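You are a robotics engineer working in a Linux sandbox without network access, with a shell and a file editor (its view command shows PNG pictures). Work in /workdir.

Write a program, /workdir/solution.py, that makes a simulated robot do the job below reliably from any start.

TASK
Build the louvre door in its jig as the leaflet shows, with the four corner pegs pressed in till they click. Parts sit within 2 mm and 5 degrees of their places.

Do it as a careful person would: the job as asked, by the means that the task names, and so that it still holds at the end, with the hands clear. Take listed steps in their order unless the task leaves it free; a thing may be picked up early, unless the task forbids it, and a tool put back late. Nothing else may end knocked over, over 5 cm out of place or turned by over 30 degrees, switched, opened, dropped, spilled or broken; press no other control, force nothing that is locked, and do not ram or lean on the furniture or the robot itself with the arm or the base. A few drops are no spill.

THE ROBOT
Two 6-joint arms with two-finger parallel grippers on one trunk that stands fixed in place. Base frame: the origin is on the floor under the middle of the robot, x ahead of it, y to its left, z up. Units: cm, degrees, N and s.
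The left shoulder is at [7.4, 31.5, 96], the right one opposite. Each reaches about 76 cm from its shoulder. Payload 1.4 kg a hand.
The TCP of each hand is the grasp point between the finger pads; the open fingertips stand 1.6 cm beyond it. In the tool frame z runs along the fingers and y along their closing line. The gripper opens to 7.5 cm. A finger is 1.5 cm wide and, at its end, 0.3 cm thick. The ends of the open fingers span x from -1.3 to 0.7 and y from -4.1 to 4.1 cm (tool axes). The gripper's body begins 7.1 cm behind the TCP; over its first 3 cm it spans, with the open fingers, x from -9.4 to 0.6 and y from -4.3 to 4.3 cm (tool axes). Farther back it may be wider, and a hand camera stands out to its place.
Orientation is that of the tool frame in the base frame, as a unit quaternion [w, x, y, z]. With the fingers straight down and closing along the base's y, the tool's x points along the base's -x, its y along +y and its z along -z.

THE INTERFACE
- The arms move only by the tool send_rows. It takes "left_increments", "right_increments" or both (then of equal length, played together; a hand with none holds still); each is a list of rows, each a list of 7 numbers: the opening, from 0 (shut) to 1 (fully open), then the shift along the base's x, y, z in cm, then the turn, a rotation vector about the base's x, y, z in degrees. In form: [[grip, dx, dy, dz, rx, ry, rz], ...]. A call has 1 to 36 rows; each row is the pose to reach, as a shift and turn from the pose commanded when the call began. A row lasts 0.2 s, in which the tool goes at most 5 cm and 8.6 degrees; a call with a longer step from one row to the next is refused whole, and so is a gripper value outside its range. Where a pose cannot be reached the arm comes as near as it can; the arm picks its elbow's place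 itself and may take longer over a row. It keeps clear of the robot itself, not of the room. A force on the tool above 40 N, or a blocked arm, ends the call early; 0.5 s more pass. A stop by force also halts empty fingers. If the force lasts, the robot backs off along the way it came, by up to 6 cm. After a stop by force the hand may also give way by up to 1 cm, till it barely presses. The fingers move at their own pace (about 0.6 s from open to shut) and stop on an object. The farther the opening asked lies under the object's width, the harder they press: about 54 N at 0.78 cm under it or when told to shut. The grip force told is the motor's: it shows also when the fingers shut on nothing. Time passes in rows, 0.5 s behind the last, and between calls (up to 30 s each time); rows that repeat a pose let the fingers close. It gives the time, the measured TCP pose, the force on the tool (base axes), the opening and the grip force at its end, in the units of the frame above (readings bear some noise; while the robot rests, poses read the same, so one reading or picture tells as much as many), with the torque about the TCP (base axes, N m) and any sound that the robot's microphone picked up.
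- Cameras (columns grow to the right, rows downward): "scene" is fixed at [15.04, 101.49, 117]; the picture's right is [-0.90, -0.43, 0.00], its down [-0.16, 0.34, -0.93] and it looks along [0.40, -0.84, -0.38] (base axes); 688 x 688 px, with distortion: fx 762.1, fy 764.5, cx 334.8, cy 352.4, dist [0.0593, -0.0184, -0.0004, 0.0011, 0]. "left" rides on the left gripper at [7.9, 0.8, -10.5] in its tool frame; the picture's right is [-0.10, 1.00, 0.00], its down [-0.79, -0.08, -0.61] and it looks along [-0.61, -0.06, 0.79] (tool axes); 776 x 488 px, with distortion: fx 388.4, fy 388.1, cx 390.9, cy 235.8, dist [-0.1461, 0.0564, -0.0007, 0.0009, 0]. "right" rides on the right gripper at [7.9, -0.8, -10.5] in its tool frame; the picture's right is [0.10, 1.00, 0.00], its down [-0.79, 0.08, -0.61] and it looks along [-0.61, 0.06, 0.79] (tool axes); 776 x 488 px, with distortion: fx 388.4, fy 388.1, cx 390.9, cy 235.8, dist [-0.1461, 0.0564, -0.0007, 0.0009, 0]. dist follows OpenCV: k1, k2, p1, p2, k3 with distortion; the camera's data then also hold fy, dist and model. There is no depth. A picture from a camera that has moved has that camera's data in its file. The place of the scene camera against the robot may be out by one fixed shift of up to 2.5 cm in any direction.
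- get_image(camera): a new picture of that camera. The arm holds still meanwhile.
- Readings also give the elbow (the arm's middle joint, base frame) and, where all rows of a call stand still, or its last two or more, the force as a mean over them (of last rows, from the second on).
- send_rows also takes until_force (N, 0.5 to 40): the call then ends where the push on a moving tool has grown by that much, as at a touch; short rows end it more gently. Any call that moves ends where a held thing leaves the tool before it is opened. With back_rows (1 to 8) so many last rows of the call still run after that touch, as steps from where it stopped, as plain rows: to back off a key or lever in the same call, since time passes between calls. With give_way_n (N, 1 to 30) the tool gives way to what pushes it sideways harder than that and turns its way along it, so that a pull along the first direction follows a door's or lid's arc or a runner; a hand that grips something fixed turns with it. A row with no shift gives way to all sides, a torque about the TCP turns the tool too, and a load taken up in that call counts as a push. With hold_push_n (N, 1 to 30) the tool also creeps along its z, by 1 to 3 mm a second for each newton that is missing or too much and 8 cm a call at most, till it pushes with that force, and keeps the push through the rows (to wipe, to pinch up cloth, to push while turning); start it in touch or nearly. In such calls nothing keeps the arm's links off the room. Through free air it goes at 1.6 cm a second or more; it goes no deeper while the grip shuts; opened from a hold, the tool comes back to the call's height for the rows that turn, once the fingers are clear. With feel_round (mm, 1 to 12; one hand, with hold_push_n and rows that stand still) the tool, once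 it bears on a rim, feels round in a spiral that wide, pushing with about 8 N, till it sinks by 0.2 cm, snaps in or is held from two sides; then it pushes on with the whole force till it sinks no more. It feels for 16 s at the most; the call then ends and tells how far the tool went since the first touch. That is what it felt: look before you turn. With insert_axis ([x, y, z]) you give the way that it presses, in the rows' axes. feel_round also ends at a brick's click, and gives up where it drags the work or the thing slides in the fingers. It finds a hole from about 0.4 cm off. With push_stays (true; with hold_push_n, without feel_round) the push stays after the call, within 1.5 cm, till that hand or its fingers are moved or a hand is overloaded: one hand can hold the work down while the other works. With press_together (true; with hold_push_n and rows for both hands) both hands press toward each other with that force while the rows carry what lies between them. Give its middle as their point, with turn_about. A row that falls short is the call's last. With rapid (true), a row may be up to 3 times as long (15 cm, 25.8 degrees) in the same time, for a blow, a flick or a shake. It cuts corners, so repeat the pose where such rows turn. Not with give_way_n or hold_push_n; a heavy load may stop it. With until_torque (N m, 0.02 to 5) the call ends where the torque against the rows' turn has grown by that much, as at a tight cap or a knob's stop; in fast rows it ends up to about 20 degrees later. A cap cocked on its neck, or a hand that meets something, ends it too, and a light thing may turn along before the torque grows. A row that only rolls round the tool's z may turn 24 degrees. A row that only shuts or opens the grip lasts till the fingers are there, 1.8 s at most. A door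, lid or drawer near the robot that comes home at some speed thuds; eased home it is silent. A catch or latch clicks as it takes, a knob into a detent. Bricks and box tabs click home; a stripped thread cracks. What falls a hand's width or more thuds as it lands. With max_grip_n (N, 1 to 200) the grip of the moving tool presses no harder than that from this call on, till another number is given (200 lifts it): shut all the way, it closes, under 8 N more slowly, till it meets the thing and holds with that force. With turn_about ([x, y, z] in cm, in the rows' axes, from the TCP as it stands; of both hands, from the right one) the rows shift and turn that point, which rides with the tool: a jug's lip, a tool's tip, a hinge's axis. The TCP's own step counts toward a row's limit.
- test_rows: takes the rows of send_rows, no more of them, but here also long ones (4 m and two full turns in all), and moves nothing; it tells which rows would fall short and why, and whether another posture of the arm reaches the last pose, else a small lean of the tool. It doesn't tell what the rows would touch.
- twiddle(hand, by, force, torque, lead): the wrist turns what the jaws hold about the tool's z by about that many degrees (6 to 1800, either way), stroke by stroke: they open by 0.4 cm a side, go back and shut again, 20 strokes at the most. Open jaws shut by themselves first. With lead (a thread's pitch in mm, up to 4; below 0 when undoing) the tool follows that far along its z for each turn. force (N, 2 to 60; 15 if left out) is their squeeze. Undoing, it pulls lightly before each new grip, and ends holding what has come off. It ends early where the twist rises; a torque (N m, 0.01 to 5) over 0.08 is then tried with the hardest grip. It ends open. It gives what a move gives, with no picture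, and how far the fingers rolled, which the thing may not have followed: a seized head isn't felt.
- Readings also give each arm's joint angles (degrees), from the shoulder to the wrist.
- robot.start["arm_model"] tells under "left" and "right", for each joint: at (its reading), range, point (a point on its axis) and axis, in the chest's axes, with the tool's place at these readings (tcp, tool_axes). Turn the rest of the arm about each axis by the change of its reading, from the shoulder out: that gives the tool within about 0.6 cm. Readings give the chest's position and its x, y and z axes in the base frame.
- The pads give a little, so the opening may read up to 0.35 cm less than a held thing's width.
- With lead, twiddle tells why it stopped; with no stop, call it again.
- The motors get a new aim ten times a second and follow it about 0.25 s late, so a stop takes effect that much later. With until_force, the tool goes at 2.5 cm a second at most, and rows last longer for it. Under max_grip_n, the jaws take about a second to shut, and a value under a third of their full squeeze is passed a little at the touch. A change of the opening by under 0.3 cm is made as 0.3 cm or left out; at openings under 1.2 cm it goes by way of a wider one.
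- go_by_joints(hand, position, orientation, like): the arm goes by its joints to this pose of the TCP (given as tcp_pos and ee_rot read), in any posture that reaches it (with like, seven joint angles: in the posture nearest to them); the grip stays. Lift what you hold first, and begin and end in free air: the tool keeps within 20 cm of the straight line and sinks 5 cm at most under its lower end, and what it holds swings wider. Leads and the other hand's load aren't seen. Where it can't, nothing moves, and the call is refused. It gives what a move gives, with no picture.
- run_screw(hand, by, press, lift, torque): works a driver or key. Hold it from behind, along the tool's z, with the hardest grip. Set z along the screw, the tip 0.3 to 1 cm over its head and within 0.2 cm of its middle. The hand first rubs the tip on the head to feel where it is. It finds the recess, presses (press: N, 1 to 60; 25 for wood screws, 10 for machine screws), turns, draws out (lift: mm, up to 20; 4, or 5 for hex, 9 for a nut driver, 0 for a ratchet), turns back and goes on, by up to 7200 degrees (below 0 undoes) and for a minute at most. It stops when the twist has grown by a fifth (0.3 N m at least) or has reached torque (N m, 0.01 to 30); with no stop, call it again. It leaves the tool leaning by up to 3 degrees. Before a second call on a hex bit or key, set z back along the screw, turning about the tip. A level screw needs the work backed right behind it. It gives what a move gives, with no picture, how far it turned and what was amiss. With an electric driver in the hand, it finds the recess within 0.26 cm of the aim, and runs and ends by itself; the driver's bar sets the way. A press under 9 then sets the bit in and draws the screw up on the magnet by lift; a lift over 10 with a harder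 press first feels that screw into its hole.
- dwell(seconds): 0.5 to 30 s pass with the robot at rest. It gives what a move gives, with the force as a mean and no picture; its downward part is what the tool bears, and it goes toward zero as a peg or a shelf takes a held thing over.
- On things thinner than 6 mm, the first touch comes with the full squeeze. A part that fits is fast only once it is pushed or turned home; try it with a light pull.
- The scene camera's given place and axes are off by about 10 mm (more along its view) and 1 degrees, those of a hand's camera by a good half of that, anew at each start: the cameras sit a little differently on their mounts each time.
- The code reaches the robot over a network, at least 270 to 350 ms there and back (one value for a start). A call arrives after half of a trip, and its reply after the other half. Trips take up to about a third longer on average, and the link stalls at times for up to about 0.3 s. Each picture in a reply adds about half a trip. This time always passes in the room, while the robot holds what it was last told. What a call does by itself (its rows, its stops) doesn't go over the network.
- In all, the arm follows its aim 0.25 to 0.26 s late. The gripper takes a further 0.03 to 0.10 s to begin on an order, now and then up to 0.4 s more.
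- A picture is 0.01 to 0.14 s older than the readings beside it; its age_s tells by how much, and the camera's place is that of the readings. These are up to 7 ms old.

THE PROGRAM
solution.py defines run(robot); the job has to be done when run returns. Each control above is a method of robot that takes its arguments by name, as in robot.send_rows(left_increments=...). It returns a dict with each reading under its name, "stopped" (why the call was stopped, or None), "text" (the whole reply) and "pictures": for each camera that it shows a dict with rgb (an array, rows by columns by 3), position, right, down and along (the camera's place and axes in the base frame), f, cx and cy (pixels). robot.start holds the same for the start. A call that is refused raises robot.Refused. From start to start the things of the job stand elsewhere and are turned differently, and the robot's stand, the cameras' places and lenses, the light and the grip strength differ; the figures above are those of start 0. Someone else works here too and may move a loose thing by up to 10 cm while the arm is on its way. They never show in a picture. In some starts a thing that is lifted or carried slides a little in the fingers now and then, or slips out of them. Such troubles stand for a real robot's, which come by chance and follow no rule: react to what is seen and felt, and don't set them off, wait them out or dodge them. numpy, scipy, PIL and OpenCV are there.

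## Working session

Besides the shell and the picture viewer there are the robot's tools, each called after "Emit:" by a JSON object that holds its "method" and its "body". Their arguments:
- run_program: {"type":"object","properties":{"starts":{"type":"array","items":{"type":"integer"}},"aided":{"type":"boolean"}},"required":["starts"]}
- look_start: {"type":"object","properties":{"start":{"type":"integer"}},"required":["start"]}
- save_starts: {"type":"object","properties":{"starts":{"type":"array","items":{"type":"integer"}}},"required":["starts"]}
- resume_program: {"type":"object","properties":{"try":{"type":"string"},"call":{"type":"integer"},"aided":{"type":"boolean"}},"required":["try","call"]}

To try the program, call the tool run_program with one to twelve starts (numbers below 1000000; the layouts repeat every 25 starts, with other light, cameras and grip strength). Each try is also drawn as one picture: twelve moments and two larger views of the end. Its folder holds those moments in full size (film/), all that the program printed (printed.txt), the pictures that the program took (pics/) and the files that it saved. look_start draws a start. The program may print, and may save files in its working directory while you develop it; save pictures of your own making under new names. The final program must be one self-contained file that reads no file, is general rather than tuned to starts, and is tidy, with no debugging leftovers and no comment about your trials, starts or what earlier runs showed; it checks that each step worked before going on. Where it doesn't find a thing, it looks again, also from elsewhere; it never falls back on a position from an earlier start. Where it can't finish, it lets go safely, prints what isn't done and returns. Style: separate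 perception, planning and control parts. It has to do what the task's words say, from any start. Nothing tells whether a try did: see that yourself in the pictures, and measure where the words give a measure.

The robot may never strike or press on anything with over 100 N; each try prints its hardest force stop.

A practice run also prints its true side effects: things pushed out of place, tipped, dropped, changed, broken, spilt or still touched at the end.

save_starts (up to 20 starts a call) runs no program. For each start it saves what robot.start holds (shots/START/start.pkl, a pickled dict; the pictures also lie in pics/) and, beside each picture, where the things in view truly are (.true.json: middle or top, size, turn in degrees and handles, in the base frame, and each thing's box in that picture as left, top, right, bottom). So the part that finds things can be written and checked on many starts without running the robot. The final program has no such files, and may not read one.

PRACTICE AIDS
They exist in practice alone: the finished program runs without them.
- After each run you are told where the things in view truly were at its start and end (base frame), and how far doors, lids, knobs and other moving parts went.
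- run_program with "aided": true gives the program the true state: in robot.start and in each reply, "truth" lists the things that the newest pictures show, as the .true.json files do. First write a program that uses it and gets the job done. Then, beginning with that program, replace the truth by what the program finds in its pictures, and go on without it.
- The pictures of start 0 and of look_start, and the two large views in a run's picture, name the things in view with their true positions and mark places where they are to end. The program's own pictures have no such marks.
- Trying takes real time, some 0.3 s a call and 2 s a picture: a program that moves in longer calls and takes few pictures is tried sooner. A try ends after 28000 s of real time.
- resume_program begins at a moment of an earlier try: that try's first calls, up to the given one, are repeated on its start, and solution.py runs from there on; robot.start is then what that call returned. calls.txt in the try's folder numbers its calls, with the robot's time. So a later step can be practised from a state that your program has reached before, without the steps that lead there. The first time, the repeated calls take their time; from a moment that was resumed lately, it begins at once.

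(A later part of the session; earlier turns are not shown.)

View /tmp/a.png

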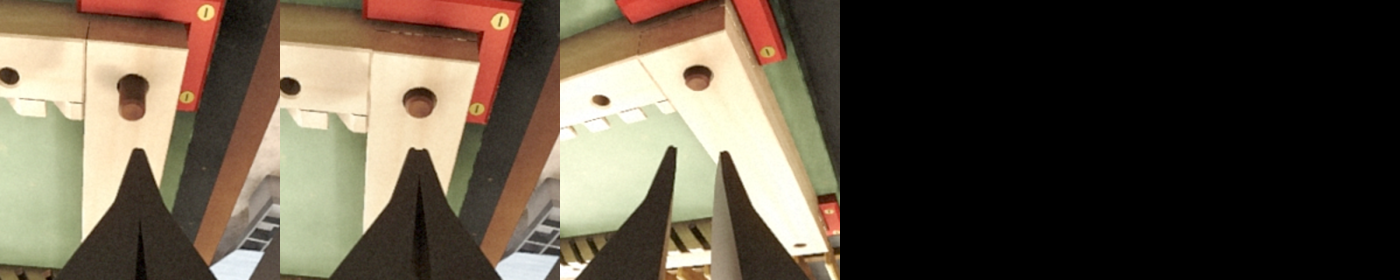

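```bash
cd /workdir && wc -l src/*.py dev/*.py | tail -60 && cat dev/build.sh && cat src/a_geometry.py src/b_shapes.py
```

```text
   141 src/a_geometry.py
   208 src/b_shapes.py
   135 src/c_arm.py
   254 src/d_perception.py
   157 src/e_parts.py
   170 src/e_scene.py
   155 src/f_planning.py
   129 src/h_control.py
   172 src/k_job.py
     7 dev/a1.py
    56 dev/base0.py
   136 dev/eng0.py
    51 dev/hooks.py
    28 dev/kin0.py
  1522 dev/lib.py
    14 dev/mont.py
    77 dev/shp.py
     9 dev/t1.py
    33 dev/t10.py
    42 dev/t11.py
    29 dev/t12.py
     9 dev/t13.py
    15 dev/t14.py
    13 dev/t15.py
    19 dev/t16.py
     8 dev/t17.py
    10 dev/t18.py
    11 dev/t19.py
    33 dev/t2.py
     6 dev/t20.py
    22 dev/t21.py
    24 dev/t22.py
     5 dev/t23.py
    14 dev/t24.py
    16 dev/t25.py
     5 dev/t26.py
     4 dev/t27.py
    26 dev/t28.py
    21 dev/t3.py
    20 dev/t4.py
    31 dev/t5.py
    70 dev/t6.py
    26 dev/t7.py
    33 dev/t8.py
    20 dev/t9.py
    89 dev/tools.py
    51 dev/x1.py
    14 dev/x2.py
     9 dev/x3.py
    16 dev/x4.py
    24 dev/x5.py
    12 dev/x6.py
  4201 total
#!/bin/bash
# usage: build.sh [extra files appended]
cd /workdir; (cat src/[a-z]_*.py; echo 'def LOG(*a): pass') > dev/lib.py; cat dev/lib.py "$@" > solution.py
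"""Build the louvre door in its jig: stiles, rails, pegs, slats, cover strips.

Parts of this file: geometry, shapes, arm model, perception, planning, control, the job.
Lengths are in cm, angles in degrees.  A pose is a 4 x 4 matrix; a twist is a shift and a rotation vector.
"""
import contextlib
import dataclasses
import functools
import itertools

import cv2
import numpy as np
from scipy.spatial.transform import Rotation

HANDS = ("left", "right")
RANDOM = np.random.default_rng(0)


class Trouble(Exception):
    """A step did not work out."""


# ======================================================================================
# Geometry
# ======================================================================================

def rot(x=0.0, y=0.0, z=0.0):
    """Rotation matrix of a rotation vector."""
    return cv2.Rodrigues(np.radians([x, y, z]))[0]


def rotvec(matrix):
    return np.degrees(Rotation.from_matrix(matrix).as_rotvec())


def pose(position=(0, 0, 0), matrix=None):
    out = np.eye(4)
    out[:3, 3] = position
    if matrix is not None:
        out[:3, :3] = matrix
    return out


def shift(x=0.0, y=0.0, z=0.0):
    return pose((x, y, z))


def turn(x=0.0, y=0.0, z=0.0):
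    return pose(matrix=rot(x, y, z))


def inverse(a):
    return np.linalg.inv(a)


def apply(a, points):
    return np.asarray(points, float) @ a[:3, :3].T + a[:3, 3]


def from_twist(twist):
    return pose(twist[:3], rot(*twist[3:]))


def to_twist(a):
    return np.r_[a[:3, 3], rotvec(a[:3, :3])]


def between(a, b, share):
    """The pose that lies this share of the way from a to b."""
    return a @ from_twist(to_twist(inverse(a) @ b) * share)


def heading(a):
    return np.degrees(np.arctan2(a[1, 0], a[0, 0]))


def tilt(a):
    return np.degrees(np.arccos(np.clip(a[2, 2], -1, 1)))


def level(a, z=None):
    """The same place and heading, lying flat."""
    return pose((a[0, 3], a[1, 3], a[2, 3] if z is None else z), rot(z=heading(a)))


def spread(*sigmas):
    """Covariance of a twist with these six standard deviations."""
    return np.diag(np.square(np.array(sigmas, float)))


def carry_spread(cov, frame):
    """Covariance of a twist about `frame`, as seen in the frame that `frame` is given in."""
    adjoint = np.zeros((6, 6))
    adjoint[:3, :3] = adjoint[3:, 3:] = frame[:3, :3]
    adjoint[:3, 3:] = np.radians(np.cross(frame[:3, 3], frame[:3, :3].T).T)
    return adjoint @ cov @ adjoint.T


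class Blocks:
    """A set of boxes, each with a pose of its middle and its half sizes."""

    def __init__(self, poses=(), halves=()):
        self.poses = np.array(poses, float).reshape(-1, 4, 4)
        self.halves = np.array(halves, float).reshape(-1, 3)

    @staticmethod
    def box(corner, opposite, frame=None):
        corner, opposite = np.array(corner, float), np.array(opposite, float)
        middle = pose((corner + opposite) / 2)
        return Blocks([middle if frame is None else frame @ middle], [np.abs(opposite - corner) / 2])

    def __add__(self, other):
        return Blocks(np.concatenate([self.poses, other.poses]), np.concatenate([self.halves, other.halves]))

    def moved(self, a):
        return Blocks(a @ self.poses, self.halves)

    def local(self, points):
        return (points[None] - self.poses[:, None, :3, 3]) @ self.poses[:, :3, :3]

    def near(self, point, radius):
        keep = self.distances(np.array([point]))[:, 0] < radius
        return Blocks(self.poses[keep], self.halves[keep])

    def distances(self, points):
        """Signed distance of each point from each box."""
        over = np.abs(self.local(points)) - self.halves[:, None]
        return np.linalg.norm(np.maximum(over, 0), axis=2) + np.minimum(over.max(2), 0)

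    def distance(self, points):
        return self.distances(points).min(0, initial=99.0)

    def hide(self, points, eye, slack=0.03):
        """Which points cannot be seen from the eye."""
        start = self.local(points)
        way = self.local(np.array([eye])) - start
        way[np.abs(way) < 1e-9] = 1e-9
        half = self.halves[:, None] - slack
        one, two = (-half - start) / way, (half - start) / way
        enter, leave = np.minimum(one, two).max(2), np.maximum(one, two).min(2)
        return ((enter < leave) & (leave > 0) & (enter < 1)).any(0)


# ======================================================================================
# Shapes: a part has its origin in its middle and its length along x
# ======================================================================================

BENCH, TRAY_TOP, JIG_FLOOR = 74.0, 74.9, 76.6
PANEL, DOOR_TOP, SLANT = 0.25, 2.8, 35.0
BOTH = (1, -1)


class Shape:
    """Edge samples and solid blocks of a rigid thing."""

    def __init__(self):
        self.points, self.tangents, self.blocks = np.zeros((0, 3)), np.zeros((0, 3)), Blocks()

    def add_edges(self, points, tangents):
        self.points = np.vstack([self.points, points])
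        self.tangents = np.vstack([self.tangents, np.broadcast_to(tangents, np.shape(points))])

    def line(self, start, end, count):
        start, way = np.array(start, float), np.subtract(end, start)
        self.add_edges(start + np.outer(np.arange(1, count + 1) / (count + 1), way), way / np.linalg.norm(way))

    def circle(self, middle, radius, count=12):
        angles = np.arange(count) * 2 * np.pi / count
        self.add_edges(middle + radius * np.c_[np.cos(angles), np.sin(angles), 0 * angles],
                       np.c_[-np.sin(angles), np.cos(angles), 0 * angles])

    def box(self, corner, opposite):
        self.blocks += Blocks.box(corner, opposite)

    def include(self, other, place):
        self.add_edges(apply(place, other.points), other.tangents @ place[:3, :3].T)
        self.blocks += other.blocks.moved(place)

    def edges(self, eye):
        return self.points, self.tangents


class PegShape(Shape):
    """A chamfered cylinder, whose outline depends on where it is seen from."""

    RADIUS, HALF, CHAMFER = 0.49, 1.5, 0.11

    def __init__(self):
        super().__init__()
        self.box((-self.HALF, -0.33, -0.33), (self.HALF, 0.33, 0.33))

    def edges(self, eye):
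        outline, shoulder = Shape(), self.HALF - self.CHAMFER
        facing, graze = np.arctan2(eye[2], eye[1]), np.arccos(min(self.RADIUS / np.hypot(eye[1], eye[2]), 1))
        angles = facing + np.arange(16) * np.pi / 8
        radial = np.c_[0 * angles, np.cos(angles), np.sin(angles)]
        for end in BOTH:
            flank = self.RADIUS * np.array([0, np.cos(facing + end * graze), np.sin(facing + end * graze)])
            outline.line(flank - (shoulder, 0, 0), flank + (shoulder, 0, 0), 10)
            axial = np.array([end, 0, 0])
            for reach, radius, face in ((shoulder, self.RADIUS, radial), (self.HALF, self.RADIUS - self.CHAMFER, axial)):
                ring = reach * axial + radius * radial
                seen = (((eye - ring) * face).sum(1) > 0) | (((eye - ring) * (radial + axial)).sum(1) > 0)
                outline.add_edges(ring[seen], np.cross([1, 0, 0], radial[seen]))
        return outline.points, outline.tangents


def jig_shape():
    """The origin is the middle of the jig's floor; x points away from the red corners."""
    shape, length, width, depth = Shape(), 16.1, 13.3, JIG_FLOOR - BENCH
    shape.box((-length, -width, -depth), (length, width, 0))
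    shape.box((-10.75, -7.75, 0), (10.75, 7.75, PANEL))
    for e in BOTH:
        for x, y, z, count in ((length, width, 0, 24), (length, width, -depth, 20), (10.75, 7.75, PANEL, 12)):
            shape.line((-x, e * y, z), (x, e * y, z), count)
            shape.line((e * x, -y, z), (e * x, y, z), count - 4)
        for t in BOTH:
            shape.line((e * length, t * width, 0), (e * length, t * width, -depth), 3)
            for z, bevel, sides in ((0, 0, 6), (0.79, 0, 2), (0.98, 0.21, 6)):
                x, y = 14.59 + bevel, 11.59 + bevel
                ring = [(10.37, y), (x, y), (x, 7.37), (15.78, 7.37), (15.78, 12.78), (10.37, 12.78), (10.37, y)]
                for a, b, count in zip(ring, ring[1:], (6, 6, 2, 8, 8, 2)[:sides]):
                    shape.line((e * a[0], t * a[1], z), (e * b[0], t * b[1], z), count)
                for corner in ((10.37, y), (x, 7.37)) if z else ():
                    shape.box((e * corner[0], t * corner[1], 0), (e * 15.78, t * 12.78, z))
    return shape


def stile_shape(side):
    """The slots open toward -y on the left stile (side 1), toward +y on the right one, and sink toward +x."""
    shape, slope = Shape(), np.tan(np.radians(SLANT))
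    outer, inner, back = 1.8 * side, -1.8 * side, -1.0 * side
    shape.box((-14.5, -1.8, -1.4), (14.5, 1.8, -0.08))
    shape.box((-10.88, -1.8, -0.08), (10.88, 1.8, 1.32))
    shape.line((-10.88, outer, 1.38), (10.88, outer, 1.38), 24)
    for e in BOTH:
        shape.line((-14.5, e * 1.8, -1.4), (14.5, e * 1.8, -1.4), 16)
        for y in (outer, inner):
            shape.line((e * 10.88, y, 0), (e * 14.5, y, 0), 5)
            shape.line((e * 10.88, y, 0), (e * 10.88, y, 1.4), 2)
            shape.line((e * 14.5, y, 0), (e * 14.5, y, -1.4), 2)
        for x, z in ((14.5, -1.4), (14.5, 0), (10.88, 0), (10.88, 1.4)):
            shape.line((e * x, -1.8, z), (e * x, 1.8, z), 6)
        shape.circle((e * 12.7, 0, -0.08), 0.5, 10)
        shape.circle((e * 8.0, 0, 1.32), 0.41, 8)
    for x in np.arange(-9, 10, 2.0):
        shape.line((x - 0.39, inner, 1.37), (x - 0.39, back, 1.37), 2)
        shape.line((x - 1.2, back, 1.38), (x - 0.39, back, 1.38), 1)
        shape.line((x - 0.39, inner, 1.4), (x + 0.5, inner, 1.4), 1)
        for wall in (x - 0.22, x + 0.57):
            shape.line((wall - 1.2 * slope, inner, 1.2), (wall + 0.8 * slope, inner, -0.8), 3)
    return shape


def rail_shape():
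    shape = Shape()
    shape.box((-11.5, -1.8, 0), (11.5, 1.8, 1.4))
    shape.box((-7.88, -1.78, -1.4), (7.88, 1.78, 0))
    for e in BOTH:
        shape.line((-11.5, e * 1.8, 1.4), (11.5, e * 1.8, 1.4), 26)
        shape.line((-7.88, e * 1.78, -1.4), (7.88, e * 1.78, -1.4), 12)
        for x, z in ((11.5, 1.4), (11.5, 0), (7.88, -1.4)):
            shape.line((e * x, -1.8, z), (e * x, 1.8, z), 6)
        for y in (1.79, -1.79):
            shape.line((e * 7.88, y, 0), (e * 11.5, y, 0), 4)
            shape.line((e * 7.88, y, 0), (e * 7.88, y, -1.4), 2)
            shape.line((e * 11.5, y, 0), (e * 11.5, y, 1.4), 2)
        shape.circle((e * 9.7, 0, 1.4), 0.5, 12)
    return shape


def slat_shape():
    shape = Shape()
    for y, z in ((0.31, 1.11), (0.15, 1.3)):
        shape.box((-8.55, -y, -z), (8.55, y, z))
    for a, b in itertools.product(BOTH, BOTH):
        shape.line((-8.65, a * 0.31, b * 1.11), (8.65, a * 0.31, b * 1.11), 20)
        shape.line((-8.65, a * 0.15, b * 1.3), (8.65, a * 0.15, b * 1.3), 12)
        shape.line((a * 8.54, b * 0.31, -1.3), (a * 8.54, b * 0.31, 1.3), 5)
        shape.line((a * 8.64, -0.31, b * 1.17), (a * 8.64, 0.31, b * 1.17), 4)
    return shape


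def strip_shape():
    """The origin is the middle of the board; the dowels point down."""
    shape = Shape()
    shape.box((-10.8, -1.66, -0.42), (10.8, 1.66, 0.36))
    for e in BOTH:
        for z in (-0.42, 0.36):
            shape.line((-10.8, e * 1.68, z), (10.8, e * 1.68, z), 14)
        for z in (-0.42, 0.42):
            shape.line((e * 10.8, -1.7, z), (e * 10.8, 1.7, z), 10)
        for y in (1.69, -1.69):
            shape.line((e * 10.8, y, -0.5), (e * 10.8, y, 0.42), 3)
        shape.circle((e * 8.0, 0, -1.44), 0.36, 8)
        shape.box((e * 8.0 - 0.25, -0.25, -1.44), (e * 8.0 + 0.25, 0.25, -0.42))
    return shape


def tray_shape():
    """The tray of the frame's parts; the origin is the middle of its peg holder."""
    shape = Shape()
    shape.box((-9.5, -1.18, -0.5), (9.5, 1.18, 0.5))
    shape.box((-16.5, -1.88, -1.4), (16.5, 27.16, -0.5))
    for e in BOTH:
        shape.line((-16.5, 12.64 + e * 14.52, -0.5), (16.5, 12.64 + e * 14.52, -0.5), 16)
        shape.line((e * 16.5, -1.88, -0.5), (e * 16.5, 27.16, -0.5), 16)
        shape.line((-9.5, e * 1.18, 0.5), (9.5, e * 1.18, 0.5), 14)
        shape.line((e * 9.5, -1.18, 0.5), (e * 9.5, 1.18, 0.5), 4)
        for x in (2.5, 7.5):
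            shape.circle((e * x, 0, 0.5), 0.51, 10)
    return shape


FINGER_TIP, FINGER_FRONT = 1.6, 0.6
# Sections of a finger: place along the tool's z, rear edge along x, thickness.
FINGER_SECTIONS = [(1.6, -0.72, 0.28), (-1.1, -3.0, 0.75), (-5.0, -6.4, 2.4), (-6.1, -9.4, 2.4)]


def gripper_pieces(opening):
    """Points whose convex hulls cover the fingers and the gripper's body, in the tool frame."""
    pieces = []
    for side in BOTH:
        rings = [np.array([(x, side * (opening / 2 + y), z) for x in (FINGER_FRONT, rear) for y in (0, thick)])
                 for z, rear, thick in FINGER_SECTIONS]
        pieces += [np.vstack([a, (a + b) / 2, b]) for a, b in zip(rings, rings[1:])]
    pieces.append(np.array(list(itertools.product((0.7, -9.4), np.linspace(-3.7, 3.7, 5), (-6.1, -7.1)))))
    pieces.append(np.array(list(itertools.product((0.3, -9.4), np.linspace(-4.5, 4.5, 5), (-7.1, -10.1)))))
    return pieces


def finger_shape(hand, opening):
    """The outlines of the fingers as the hand's camera sees them."""
    shape = Shape()
    for side in BOTH:
        def at(x, y, z):
            return x, side * SIDE[hand] * (opening / 2 + y), z

        front, tip = at(FINGER_FRONT, 0, FINGER_TIP), at(FINGER_FRONT, 0.278, FINGER_TIP)
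        knee, rear = at(FINGER_FRONT, 0.753, -1.1), at(-0.726, 0, FINGER_TIP)
        shape.line(front, tip, 3)
        shape.line(tip, knee, 12)
        shape.line(knee, at(FINGER_FRONT, 1.96, -4.0), 14)
        if opening > 2:
            shape.line(front, rear, 5)
            shape.line(rear, at(-4.17, 0.146, -2.5), 16)
        if side < 0 and opening > 4:
            shape.line(at(FINGER_FRONT, 0.5, -6.094), at(FINGER_FRONT, 2.2, -6.094), 8)
    return shape
```

```bash
cd /workdir && cat src/c_arm.py src/e_parts.py
```

```text
# ======================================================================================
# Arm model
# ======================================================================================

SIDE = {"left": 1, "right": -1}
JOINT_LOW = np.array([-148.0, -88, 2, -88, 2, -118])
JOINT_HIGH = np.array([173.0, 118, 175, 88, 178, 118])
SHOULDER_OFFSET, UPPER_ARM, FOREARM, ELBOW_BEND, WRIST_LINK = 2.0, 26.4, 25.225, 13.76, 7.4
WRIST_TO_TCP = np.array([4.4, 0, 16.6])


def arm_base(hand):
    return np.array([6.0, 30.0 * SIDE[hand], 96.0])


def arm_points(hand, joints):
    """Shoulder, elbow, wrist pitch joint and wrist middle, and the tool's axes."""
    side = SIDE[hand]
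    swing = rot(z=-side * joints[0])
    pitches = np.radians([joints[1], joints[1] + joints[2] - ELBOW_BEND, joints[1] + joints[2] + joints[3]])
    links = np.array([UPPER_ARM, FOREARM, WRIST_LINK])[:, None] * np.c_[np.sin(pitches), np.zeros(3), np.cos(pitches)]
    points = np.cumsum(np.vstack([[SHOULDER_OFFSET, 0, 0], links]), 0) @ swing.T + arm_base(hand)
    axes = swing @ rot(y=np.degrees(pitches[2])) @ rot(x=-side * (joints[4] - 90)) @ rot(z=-side * joints[5])
    return points, axes


def forward(hand, joints):
    points, axes = arm_points(hand, joints)
    return pose(points[3] + axes @ WRIST_TO_TCP, axes)


def backward(hand, tools):
    """Joint angles for one tool pose or an array of them; the elbow is straight where it is out of reach."""
    side, axes = SIDE[hand], tools[..., :3, :3]
    wrist = tools[..., :3, 3] - axes @ WRIST_TO_TCP - arm_base(hand)
    swing = np.arctan2(wrist[..., 1], wrist[..., 0])
    cos, sin = np.cos(swing)[..., None], np.sin(swing)[..., None]
    outward, across = cos * axes[..., 0, :] + sin * axes[..., 1, :], cos * axes[..., 1, :] - sin * axes[..., 0, :]
    pitch = np.arctan2(outward[..., 2], axes[..., 2, 2]) % (2 * np.pi)
    out = np.hypot(wrist[..., 0], wrist[..., 1]) - SHOULDER_OFFSET - WRIST_LINK * np.sin(pitch)
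    up = wrist[..., 2] - WRIST_LINK * np.cos(pitch)
    bend = np.clip((out ** 2 + up ** 2 - UPPER_ARM ** 2 - FOREARM ** 2) / (2 * UPPER_ARM * FOREARM), -1, 1)
    elbow = np.arccos(bend)
    lift = np.arctan2(out, up) - np.arctan2(FOREARM * np.sin(elbow), UPPER_ARM + FOREARM * bend)
    elbow = elbow + np.radians(ELBOW_BEND)
    return np.degrees(np.stack([-side * swing, lift, elbow, pitch - lift - elbow,
                                np.pi / 2 + side * np.arcsin(np.clip(across[..., 2], -1, 1)),
                                -side * np.arctan2(across[..., 0], across[..., 1])], -1))


def joint_room(joints):
    """Degrees left to the nearest joint limit or to a straight elbow; negative if there is none."""
    room = np.minimum(joints - JOINT_LOW, JOINT_HIGH - joints).min(-1)
    return np.minimum(room, (joints[..., 2] - ELBOW_BEND - 10) / 2)


class Calibration:
    """Maps joint readings to true tool poses: joint offsets, sag and the arm's foot, learnt from sightings of the jig."""

    ARM_SIGMAS = [1.5, 1.5, 1.5, 2.5, 2.5, 3.5] + [0.7, 0.7, 1.5, 1.0] + [0.5, 0.4, 0.3, 0.6, 0.6, 0.3]
    SIZE = len(ARM_SIGMAS)

    def __init__(self):
        self.state = np.zeros(2 * self.SIZE + 3)
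        self.cov = np.diag(np.square(self.ARM_SIGMAS * 2 + [1.0] * 3))
        self.forget_jig(np.eye(4))

    def forget_jig(self, guess):
        self.state[-3:] = guess[0, 3], guess[1, 3], heading(guess)
        self.hold_jig()
        self.loosen_jig(5, 10)

    def hold_jig(self):
        self.cov[-3:], self.cov[:, -3:] = 0, 0

    def loosen_jig(self, distance, angle):
        self.cov[-3:, -3:] += np.diag(np.square([distance, distance, angle]))

    def jig(self, state=None):
        x, y, yaw = (self.state if state is None else state)[-3:]
        return pose((x, y, JIG_FLOOR), rot(z=yaw))

    def tool(self, hand, joints, state=None):
        own = (self.state if state is None else state)[self.SIZE * HANDS.index(hand):][:self.SIZE]
        points, axes = arm_points(hand, joints)
        weight = points[3] + 5 * axes[:, 2]
        hinge = np.cross([0, 0, 1], points[0] - arm_base(hand)) / SHOULDER_OFFSET
        hinges = np.array([hinge, hinge, hinge, -SIDE[hand] * np.cross(hinge, points[3] - points[2]) / WRIST_LINK])
        levers = np.einsum("ij,ij->i", np.cross(weight - points, [0, 0, -1]), hinges)
        sag = np.r_[0, own[6:10] * (levers - [35, 25, 0, 0]) / [20, 20, 12, 12], 0]
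        foot = pose(arm_base(hand))
        return foot @ from_twist(own[10:]) @ inverse(foot) @ forward(hand, joints + own[:6] + sag)

    def truly(self, hand, reading):
        """The true pose of the tool for a pose that is read."""
        joints = backward(hand, reading)
        return self.tool(hand, joints) @ inverse(forward(hand, joints)) @ reading

    def as_read(self, hand, tool):
        """The pose that is read when the tool truly has this one."""
        reading = tool
        for _ in range(4):
            reading = tool @ inverse(self.truly(hand, reading)) @ reading
        return reading

    def room(self, hand, tools):
        """About how far the joints stay from their limits at these true poses."""
        joints = backward(hand, tools)
        return np.minimum(joint_room(joints), joint_room(joints - self.state[self.SIZE * HANDS.index(hand):][:6]))

    def slopes(self, function):
        here = inverse(function(self.state))
        return np.stack([to_twist(here @ function(self.state + step)) / 0.01
                         for step in np.eye(len(self.state)) * 0.01], 1)

    def tool_spread(self, hand, joints):
        """How far the tool may be from where it is thought to be, relative to the jig."""
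        slopes = self.slopes(lambda state: inverse(self.jig(state)) @ self.tool(hand, joints, state))
        return slopes @ self.cov @ slopes.T

    def learn(self, hand, joints, tool_in_jig, cov):
        """Take in one measured pose of the tool relative to the jig."""
        def predicted(state):
            return inverse(self.jig(state)) @ self.tool(hand, joints, state)

        before = self.state.copy()
        for _ in range(2):
            slopes = self.slopes(predicted)
            miss = to_twist(inverse(predicted(self.state)) @ tool_in_jig) + slopes @ (self.state - before)
            gain = self.cov @ slopes.T @ np.linalg.inv(slopes @ self.cov @ slopes.T + cov)
            self.state = before + gain @ miss
        self.cov = self.cov - gain @ slopes @ self.cov
        self.cov = (self.cov + self.cov.T) / 2


# ======================================================================================
# The parts and their seats
# ======================================================================================

def is_jig_green(rgb):
    return (rgb[..., 1] > rgb[..., 0] - 8) & (rgb[..., 1] > 60)


def is_pale_wood(rgb):
    return (rgb[..., 0] > 120) & (rgb[..., 1] > 0.78 * rgb[..., 0]) & (rgb[..., 2] < rgb[..., 0] + 3)


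def is_brown_wood(rgb):
    return (rgb[..., 0] > 40) & (rgb[..., 1] < 0.86 * rgb[..., 0]) & (rgb[..., 2] > 0.25 * rgb[..., 0])


def is_any_wood(rgb):
    return is_pale_wood(rgb) | is_brown_wood(rgb)


def is_dark_wood(rgb):
    return (rgb[..., 0] < 210) & (rgb[..., 1] < 0.71 * rgb[..., 0]) & (rgb[..., 2] > 0.2 * rgb[..., 0])


@dataclasses.dataclass(eq=False)
class Kind:
    """A sort of part."""

    name: str
    count: int
    shape: Shape
    size: tuple             # half sizes
    has_colour: object
    symmetries: list        # the turns that leave it as it is
    askew: tuple            # how far it may be off a level rest: height, roll, pitch
    least_share: float      # of its edges that the pictures must show
    grip_depth: float = 0   # of the fingertips under its top
    grip_offset: float = 0  # from its middle toward the camera, so that an end is in view

    @property
    def corners(self):
        return np.array(list(itertools.product(BOTH, BOTH, BOTH))) * self.size

    def coloured(self, view, place, others):
        """The share of the points on the part's top that have its colour."""
        length, width, _ = np.minimum(self.size, 9)
        along = np.linspace(-0.8, 0.8, 12) * length
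        points = apply(place, np.c_[along, np.resize([0.3, -0.3], 12) * width, 0 * along])
        points[:, 2] += 0.85 / np.max(np.abs(place[2, :3]) / self.size) if self is not PEG else 0.15
        points = points[view.shows(points) & ~others.hide(points, view.camera[:3, 3])]
        return min(1.0, self.has_colour(view.colours(points)).mean() / 0.8) if len(points) else 1.0


AS_IT_IS, END_FOR_END = [np.eye(4)], [np.eye(4), turn(z=180)]
ANY_WAY = END_FOR_END + [turn(x=180), turn(y=180)]
ROUND = [end @ turn(x=angle) for end in END_FOR_END for angle in range(0, 360, 10)]

LEFT_STILE = Kind("left stile", 1, stile_shape(1), (14.5, 1.8, 1.4), is_pale_wood, AS_IT_IS, (0.25, 2, 2), 0.7, 1.7, 2.5)
RIGHT_STILE = Kind("right stile", 1, stile_shape(-1), (14.5, 1.8, 1.4), is_pale_wood, AS_IT_IS, (0.25, 2, 2), 0.7, 1.7, 2.5)
RAIL = Kind("rail", 2, rail_shape(), (11.5, 1.8, 1.4), is_pale_wood, END_FOR_END, (0.25, 2, 2), 0.7, 1.7, 4.5)
PEG = Kind("peg", 4, PegShape(), (1.5, 0.49, 0.49), is_dark_wood, ROUND, (0.35, 0.01, 7), 0.48, 0.95, 0.0)
SLAT = Kind("slat", 10, slat_shape(), (8.65, 0.31, 1.3), is_pale_wood, ANY_WAY, (0.25, 3, 1), 0.55, 1.2, 3.0)
STRIP = Kind("cover strip", 2, strip_shape(), (10.8, 1.7, 0.42), is_brown_wood, END_FOR_END, (0.4, 8, 3), 0.6, 0.75, 4.5)
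TRAY = Kind("tray", 1, tray_shape(), (9.5, 1.18, 0.5), is_any_wood, AS_IT_IS, (0.2, 0.5, 0.5), 0.55)


class Part:
    """A loose part: its pose in the base frame, how sure that is, and how well the pictures bore it out."""

    def __init__(self, kind, place, cov):
        self.kind, self.pose, self.cov = kind, place, cov
        self.hits = self.seen = self.looks = 0

    @property
    def blocks(self):
        return self.kind.shape.blocks.moved(self.pose)

    @property
    def spine(self):
        return apply(self.pose, np.outer(np.linspace(-0.9, 0.9, 9), (self.kind.size[0], 0, 0)))

    @property
    def share(self):
        return self.hits / max(self.seen, 1)

    @property
    def merit(self):
        return self.hits - 0.8 * (self.seen - self.hits)

    def overlaps(self, other):
        """Whether this is only another reading of the other part, at much the same place."""
        lifts = np.outer(np.arange(-2, 2.1, 0.5), (0, 0, 1))
        body = Blocks([other.pose], [other.kind.size])
        return np.mean(np.min([body.distance(self.spine + lift) for lift in lifts], 0) < 0.3) > 0.3


# How a part is led into its seat: one end goes in first and finds its stop, then the rest follows.
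# Each station gives the shift along and across the part, the height, the dip of the first end, and the roll.
LEAD_IN = {
    "stile": [(-0.45, -0.4, 2.4, 3.2, 0), (-0.45, -0.4, 1.05, 3.2, 0), (0.6, -0.4, 1.0, 3.2, 0),
              (0.55, -0.4, 0.35, 0, 0), (0.3, 0.7, 0.3, 0, 0), (0.1, 0.6, -0.6, 0, 0), (0, 0.3, -0.8, 0, 0)],
    "rail": [(-0.35, -0.5, 2.7, 4, 8), (-0.35, -0.5, 1.45, 4, 8), (0.7, -0.5, 1.35, 4, 8), (0.7, -0.5, 0.8, 0, 8),
             (0.4, 0.5, 0.6, 0, 2), (0.2, 0.4, -0.6, 0, 0), (-0.2, 0, -1.2, 0, -1), (0, 0, -1.2, 0, 0)],
    "peg": [(-0.45, 0, 1.5, 20, 0), (-0.45, 0, 0.2, 20, 0), (0.4, 0, 0.1, 20, 0), (0.3, 0, -0.1, 10, 0), (0.2, 0, -0.3, 0, 0), (0, 0, -0.8, 0, 0)],
    "slat": [(-0.3, 0, 4.0, 4, 0), (-0.3, 0, 2.7, 4, 0), (0.45, 0, 2.7, 4, 0),
             (0.45, 0, 1.7, 0, 0), (0, 0, 1.0, 0, 0), (0, 0, -0.6, 0, 0)],
    "strip": [(0, 0, 1.5, 0, 0), (0, 0, 1.1, 0, 0), (0, 0, -0.2, 0, 0)],
}


class Seat:
    """A part's place in the jig's frame, with the parts that guide it there and the side on which it has a stop."""

    def __init__(self, name, kind, nominal, lead_in, guides=(), stop_side=1):
        self.name, self.kind, self.nominal = name, kind, nominal
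        self.lead_in, self.guides, self.stop_side = lead_in, guides, stop_side
        self.taken = None

    def stations(self, tool):
        """The tool's poses on the way in, for a tool that has this pose once the part is home."""
        if self.kind is PEG:
            lean = tool[:3, 2] + 0.1 * tool[:3, 0]
            foot = shift(*self.pose[:3, 3] - (0, 0, PegShape.HALF)) @ turn(z=np.degrees(np.arctan2(lean[1], lean[0])))
        else:
            foot = self.pose @ shift(z=-self.kind.size[2])
        return np.array([foot @ shift(along, self.stop_side * across, height) @ turn(y=dip) @ turn(x=-self.stop_side * roll)
                         for along, across, height, dip, roll in self.lead_in]) @ inverse(foot) @ tool

    @property
    def pose(self):
        """Where the part belongs, given where its guides have come to lie."""
        moves = [to_twist(inverse(self.nominal) @ level(guide.taken @ inverse(guide.nominal), 0) @ self.nominal)
                 for guide in self.guides]
        return self.nominal @ from_twist(np.mean(moves, 0)) if moves else self.nominal

    def turned_like(self, seat_pose, place):
        """The one among the equal poses in this seat that is nearest to the given pose."""
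        return max((seat_pose @ symmetry for symmetry in self.kind.symmetries),
                   key=lambda option: np.sum(option[:3, :3] * place[:3, :3]))


def leaflet_steps():
    """The seats, step by step."""
    sides, ends = {"left": 1, "right": -1}, {"far": 1, "near": -1}
    stiles = [Seat(f"{side} stile", kind, shift(0, 9.7 * sides[side], 1.4), LEAD_IN["stile"], (), sides[side])
              for side, kind in zip(sides, (LEFT_STILE, RIGHT_STILE))]
    rails = [Seat(f"{end} rail", RAIL, shift(12.7 * ends[end], 0, 1.4) @ turn(z=90), LEAD_IN["rail"], stiles, ends[end])
             for end in ends]
    pegs = [Seat(f"{end} {side} peg", PEG, shift(12.7 * ends[end], 9.7 * sides[side], 3.6) @ turn(y=90), LEAD_IN["peg"], [rail])
            for end, rail in zip(ends, rails) for side in sides]
    slats = [Seat(f"slat {k + 1}", SLAT, shift(9 - 2 * k, 0, 1.65) @ turn(y=-SLANT) @ turn(z=90), LEAD_IN["slat"], stiles)
             for k in range(SLAT.count)]
    strips = [Seat(f"{side} cover strip", STRIP, shift(0, 9.7 * sides[side], DOOR_TOP + 0.42), LEAD_IN["strip"], [stile])
              for side, stile in zip(sides, stiles)]
    return stiles, rails, pegs, slats, strips
```

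```bash
cd /workdir && cat src/d_perception.py
```

```text
# ======================================================================================
# Perception: pictures and the fitting of shapes to their edges
# ======================================================================================

ANGLE_BINS = 12
BENCH_AREA = (6, -78), (82, 82)


def picture_pose(picture):
    left, _, right = np.linalg.svd(np.array([picture["right"], picture["down"], picture["along"]]).T)
    return pose(picture["position"], left @ right)


def sample(image, pixels):
    """Bilinear values of an image at pixels given as rows x columns x 2."""
    pixels = pixels.astype(np.float32)
    return cv2.remap(image, pixels[..., 0], pixels[..., 1], cv2.INTER_LINEAR, borderMode=cv2.BORDER_REPLICATE)


def edge_distances(slope_x, slope_y, strength):
    """For each edge direction, every pixel's distance from the nearest such edge."""
    channel = (slope_x ** 2 + slope_y ** 2).argmax(2)[..., None]
    dx, dy = (np.take_along_axis(slope, channel, 2)[..., 0] for slope in (slope_x, slope_y))
    edges = cv2.Canny((dx * 16).astype(np.int16), (dy * 16).astype(np.int16), 8 * strength, 16 * strength,
                      L2gradient=True) > 0
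    angle = np.arctan2(dy, dx) % np.pi * (ANGLE_BINS / np.pi)
    half = ANGLE_BINS / 2
    return np.stack([cv2.distanceTransform((~edges | (np.abs((angle - k + half) % ANGLE_BINS - half) > 1))
                                           .astype(np.uint8), cv2.DIST_L2, 3) for k in range(ANGLE_BINS)])


def angle_bin(along):
    return np.round(np.arctan2(along[..., 0], -along[..., 1]) % np.pi * (ANGLE_BINS / np.pi)).astype(int) % ANGLE_BINS


class View:
    """One picture of a hand camera, with the camera's pose and the part that the gripper leaves free."""

    def __init__(self, picture, tool, mount, opening=None, hand=None, reading=None):
        self.picture, self.rgb = picture, picture["rgb"]
        self.height, self.width = self.rgb.shape[:2]
        self.focal = np.array([picture["f"], picture["fy"]])
        self.centre = np.array([picture["cx"], picture["cy"]])
        self.dist = np.array(picture["dist"], float)
        self.tool, self.mount, self.hand, self.reading = tool, mount, hand, reading
        self.smooth = cv2.GaussianBlur(self.rgb.astype(np.float32), (0, 0), 0.7)
        self.slope_x = cv2.Sobel(self.smooth, -1, 1, 0, ksize=3) / 8
        self.slope_y = cv2.Sobel(self.smooth, -1, 0, 1, ksize=3) / 8
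        self.free = self.clear_of_gripper(opening)
        self.doubt = self._distances = None

    @property
    def camera(self):
        return self.tool @ self.mount

    @property
    def distances(self):
        if self._distances is None:
            grain = np.median(np.abs(self.slope_x).max(2))
            self._distances = edge_distances(self.slope_x, self.slope_y, np.clip(4.5 * grain, 3.0, 6.0))
        return self._distances

    def clear_of_gripper(self, opening):
        covered = np.zeros((self.height, self.width), np.uint8)
        for piece in gripper_pieces(opening) if opening is not None else ():
            pixels = self.project(apply(inverse(self.mount), piece))
            cv2.fillConvexPoly(covered, cv2.convexHull(pixels.round().astype(np.int32)), 1)
        covered[[0, -1]] = covered[:, [0, -1]] = 1
        return cv2.dilate(covered, np.ones((7, 7))) == 0

    def project(self, points):
        """Pixels of points given in the camera's frame."""
        depth = np.maximum(points[..., 2], 0.5)
        x, y = points[..., 0] / depth, points[..., 1] / depth
        k1, k2, p1, p2, k3 = self.dist
        r = np.minimum(x * x + y * y, 2.5)
        gain = 1 + r * (k1 + r * (k2 + r * k3))
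        return np.stack([x * gain + 2 * p1 * x * y + p2 * (r + 2 * x * x),
                         y * gain + p1 * (r + 2 * y * y) + 2 * p2 * x * y], -1) * self.focal + self.centre

    def pixels(self, points):
        """Pixels of points given in the base frame."""
        return self.project(apply(inverse(self.camera), points))

    def indices(self, pixels):
        return (pixels[..., 1].round().clip(0, self.height - 1).astype(int),
                pixels[..., 0].round().clip(0, self.width - 1).astype(int))

    def shows(self, points):
        return self.free[self.indices(self.pixels(points))] & (apply(inverse(self.camera), points)[..., 2] > 3)

    def colours(self, points):
        return self.smooth[self.indices(self.pixels(points))]


class Sighting:
    """A shape's pose as fitted in one picture."""

    def __init__(self, place, information, cov, seen, hits):
        self.pose, self.information, self.cov = place, information, cov
        self.seen, self.hits = seen, hits
        self.count = int(hits.sum())
        self.share = self.count / max(len(seen), 1)

    @property
    def merit(self):
        return self.count - 0.6 * (len(self.seen) - self.count)


def visible_edges(view, shape, place, others):
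    """The shape's edge samples that nothing hides, with their pixels and their directions in the picture."""
    to_camera = inverse(view.camera) @ place
    eye = inverse(to_camera)[:3, 3]
    points, tangents = shape.edges(eye)
    inside = apply(to_camera, points)
    pixels = view.project(inside)
    along = view.project(apply(to_camera, points + 0.02 * tangents)) - pixels
    length = np.linalg.norm(along, axis=1)
    seen = np.flatnonzero((inside[:, 2] > 3) & (length * inside[:, 2] > 0.005 * view.focal[0]))
    blocks = shape.blocks if others is None else shape.blocks + others.moved(inverse(place))
    seen = seen[~blocks.hide(points[seen], eye)]
    return seen, points[seen], pixels[seen], along[seen] / length[seen, None]


def search_pose(view, shape, place, cov, others=None, rounds=10, tries=300):
    """Annealed random search for the pose at which the shape's edges lie on edges of the picture."""
    _, points, pixels, along = visible_edges(view, shape, place, others)
    keep = np.flatnonzero((np.abs(pixels - view.centre) < view.centre + 40).all(1))
    keep = RANDOM.permutation(keep)[:220]
    if len(keep) < 8:
        return place
    points, bins = points[keep], angle_bin(along[keep])
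    to_camera, stiffness = inverse(view.camera) @ place, np.linalg.inv(cov)
    mean, scatter, blur = np.zeros(6), cov, None
    for step in range(rounds):
        twists = RANDOM.multivariate_normal(mean, scatter, tries * (4 if step == 0 else 1))
        twists[0] = mean
        turns = Rotation.from_rotvec(np.radians(twists[:, 3:])).as_matrix()
        pixels = view.project(apply(to_camera, points @ turns.transpose(0, 2, 1) + twists[:, None, :3]))
        blur = np.clip(np.median(pixels.std(0)) / 3, 1.5, 8) if blur is None else max(1.2, 0.8 * blur)
        rows, columns = view.indices(pixels)
        match = 1 / (1 + (view.distances[bins, rows, columns] / blur) ** 2) - 0.45
        score = (match * view.free[rows, columns]).sum(1) - 0.5 * ((twists @ stiffness) * twists).sum(1)
        best = twists[np.argsort(-score)[:tries // 10]]
        mean, scatter = best[:8].mean(0), 1.1 * np.cov(best.T) + 1e-4 * cov
    return place @ from_twist(best[0])


def edge_peaks(view, pixels, along, reach):
    """Offsets and strengths of the picture's edges across each sample."""
    normals = np.c_[-along[:, 1], along[:, 0]]
    steps = np.arange(-reach - 1, reach + 2.0)
    lines = pixels[:, None] + steps[None, :, None] * normals[:, None]
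    dx, dy = (sum(sample(slope, lines + aside * along[:, None]) for aside in (-1.5, 0, 1.5)) / 3
              for slope in (view.slope_x, view.slope_y))
    across = np.linalg.norm(dx * normals[:, :1, None] + dy * normals[:, 1:, None], axis=2)
    askew = np.linalg.norm(dx * along[:, :1, None] + dy * along[:, 1:, None], axis=2)[:, 1:-1]
    before, here, after = across[:, :-2], across[:, 1:-1], across[:, 2:]
    peak = (here > before) & (here >= after) & (here > 3) & (askew < 0.45 * here)
    offsets = steps[1:-1] + np.where(peak, 0.5 * (before - after) / np.minimum(before - 2 * here + after, -1e-6), 0)
    return normals, offsets, np.where(peak, here, 0)


def refine_pose(view, shape, place, guess, cov, others=None, reaches=(4, 3)):
    """Robust least squares on the edges near the shape's outline, held to the guess by its covariance."""
    stiffness, to_view = np.linalg.inv(cov), inverse(view.camera)
    nudges = [from_twist(step) for step in np.eye(6) * 0.01]
    for reach in reaches:
        seen, points, pixels, along = visible_edges(view, shape, place, others)
        free = view.free[view.indices(pixels)]
        seen, points, pixels, along = seen[free], points[free], pixels[free], along[free]
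        if len(seen) < 6:
            return Sighting(place, np.zeros((6, 6)), cov, seen, np.zeros(len(seen), bool))
        normals, offsets, strengths = edge_peaks(view, pixels, along, reach)
        rows = np.arange(len(seen))

        def across(at):
            return ((view.project(apply(to_view @ at, points)) - pixels) * normals).sum(1)

        slopes = np.stack([across(place @ nudge) for nudge in nudges], 1) / 0.01
        for width in np.maximum(reach * np.array([0.6, 0.45, 0.35, 0.28, 0.25]), 0.7):
            now = across(place)
            appeal = np.sqrt(strengths) * np.exp(-0.5 * ((offsets - now[:, None]) / (1.5 * width)) ** 2)
            chosen = appeal.argmax(1)
            found, miss = appeal[rows, chosen] > 1e-3, offsets[rows, chosen] - now
            weights = found / (1 + (miss / width) ** 2) ** 2
            information = slopes.T @ (slopes * weights[:, None])
            pull = slopes.T @ (weights * miss) - stiffness @ to_twist(inverse(guess) @ place)
            place = place @ from_twist(np.linalg.solve(information + stiffness, pull))
    return Sighting(place, information, np.linalg.inv(information + stiffness), seen, found & (np.abs(miss) < 1.3))


def locate(view, shape, guess, cov, others=None, searches=2):
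    """The best fit of a shape near a guess; cov is the guess's covariance in the shape's own frame."""
    starts = [guess] + [search_pose(view, shape, guess, cov, others) for _ in range(searches)]
    fits = [refine_pose(view, shape, start, guess, cov, others) for start in starts]

    def worth(fit):
        away = to_twist(inverse(guess) @ fit.pose)
        return fit.merit - 0.5 * away @ np.linalg.solve(cov, away)

    return max(fits, key=worth)


def propose(views, half_sizes, has_colour, height, count):
    """Flat poses at which a rectangle at this height matches the pictures' edges and has the right colour within."""
    length, width = half_sizes
    cell = 0.5 if width > 5 else 0.25 if length > 5 else 0.15
    middles = np.array([view.camera[:2, 3] + 22 * view.camera[:2, 2] for view in views])
    low, high = np.maximum(middles.min(0) - 36, BENCH_AREA[0]), np.minimum(middles.max(0) + 36, BENCH_AREA[1])
    ground = np.stack([*np.meshgrid(*map(np.arange, low, high, (cell, cell)), [height], indexing="ij")], -1)[:, :, 0]
    layers, weights = np.zeros((ANGLE_BINS + 1, *ground.shape[:2]), np.float32), 0.0
    for view in views:
        pixels, away = view.pixels(ground), np.linalg.norm(ground - view.camera[:3, 3], axis=2)
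        weight = view.shows(ground) * ((view.camera[2, 3] - height) / away) ** 2
        rows, columns = view.indices(pixels)
        per_x, per_y = np.gradient(pixels, axis=(0, 1))
        for k, angle in enumerate(np.arange(ANGLE_BINS) * np.pi / ANGLE_BINS):
            gap = view.distances[angle_bin(per_x * np.cos(angle) + per_y * np.sin(angle)), rows, columns]
            layers[k] += weight * (1 / (1 + (gap * away / view.focal[0] / (1.4 * cell)) ** 2) - 0.4)
        layers[-1] += weight * np.where(has_colour(view.smooth[rows, columns]), 0.2, -1.0)
        weights = weights + weight
    margin = int(np.hypot(length, width) / cell) + 2
    layers = np.pad((layers / np.maximum(weights, 0.3)).astype(np.float32), ((0, 0), (margin,) * 2, (margin,) * 2))
    outline, inside = rectangle(length, width, 3 * cell)
    best, best_yaw = np.zeros(ground.shape[:2], np.float32), np.zeros(ground.shape[:2])
    for yaw in np.arange(0, 180, 100 * cell / length):
        along = outline.tangents @ rot(z=yaw).T
        bins = np.round(np.arctan2(along[:, 1], along[:, 0]) * ANGLE_BINS / np.pi).astype(int) % ANGLE_BINS
        places = np.round(np.vstack([outline.points, inside]) @ rot(z=yaw).T / cell).astype(int) + margin
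        score = np.zeros_like(best)
        for k, (x, y, _) in zip(np.r_[bins, [-1] * len(inside)], places):
            score += layers[k, x:x + len(best), y:y + best.shape[1]]
        best_yaw[score > best] = yaw
        np.maximum(best, score, out=best)
    best /= 0.6 * len(outline.points) + 0.2 * len(inside)
    found = []
    while len(found) < count and best.max() > 0.15:
        peak = np.unravel_index(best.argmax(), best.shape)
        found.append(pose(ground[peak], rot(z=best_yaw[peak])))
        best[(np.abs(apply(inverse(found[-1]), ground)[..., :2]) < (length, max(width, 0.8))).all(2)] = 0
    return found


def rectangle(length, width, spacing):
    """The outline of a rectangle with these half sizes, and some points within it."""
    outline = Shape()
    for e in BOTH:
        outline.line((-length, e * width, 0), (length, e * width, 0), max(7, int(1.3 * length / spacing)))
        outline.line((e * length, -width, 0), (e * length, width, 0), max(3, int(1.3 * width / spacing)))
    along = np.linspace(-0.85, 0.85, max(6, int(length / spacing)))
    return outline, np.c_[along * length, np.resize([0.45, -0.45], len(along)) * width, 0 * along]
```

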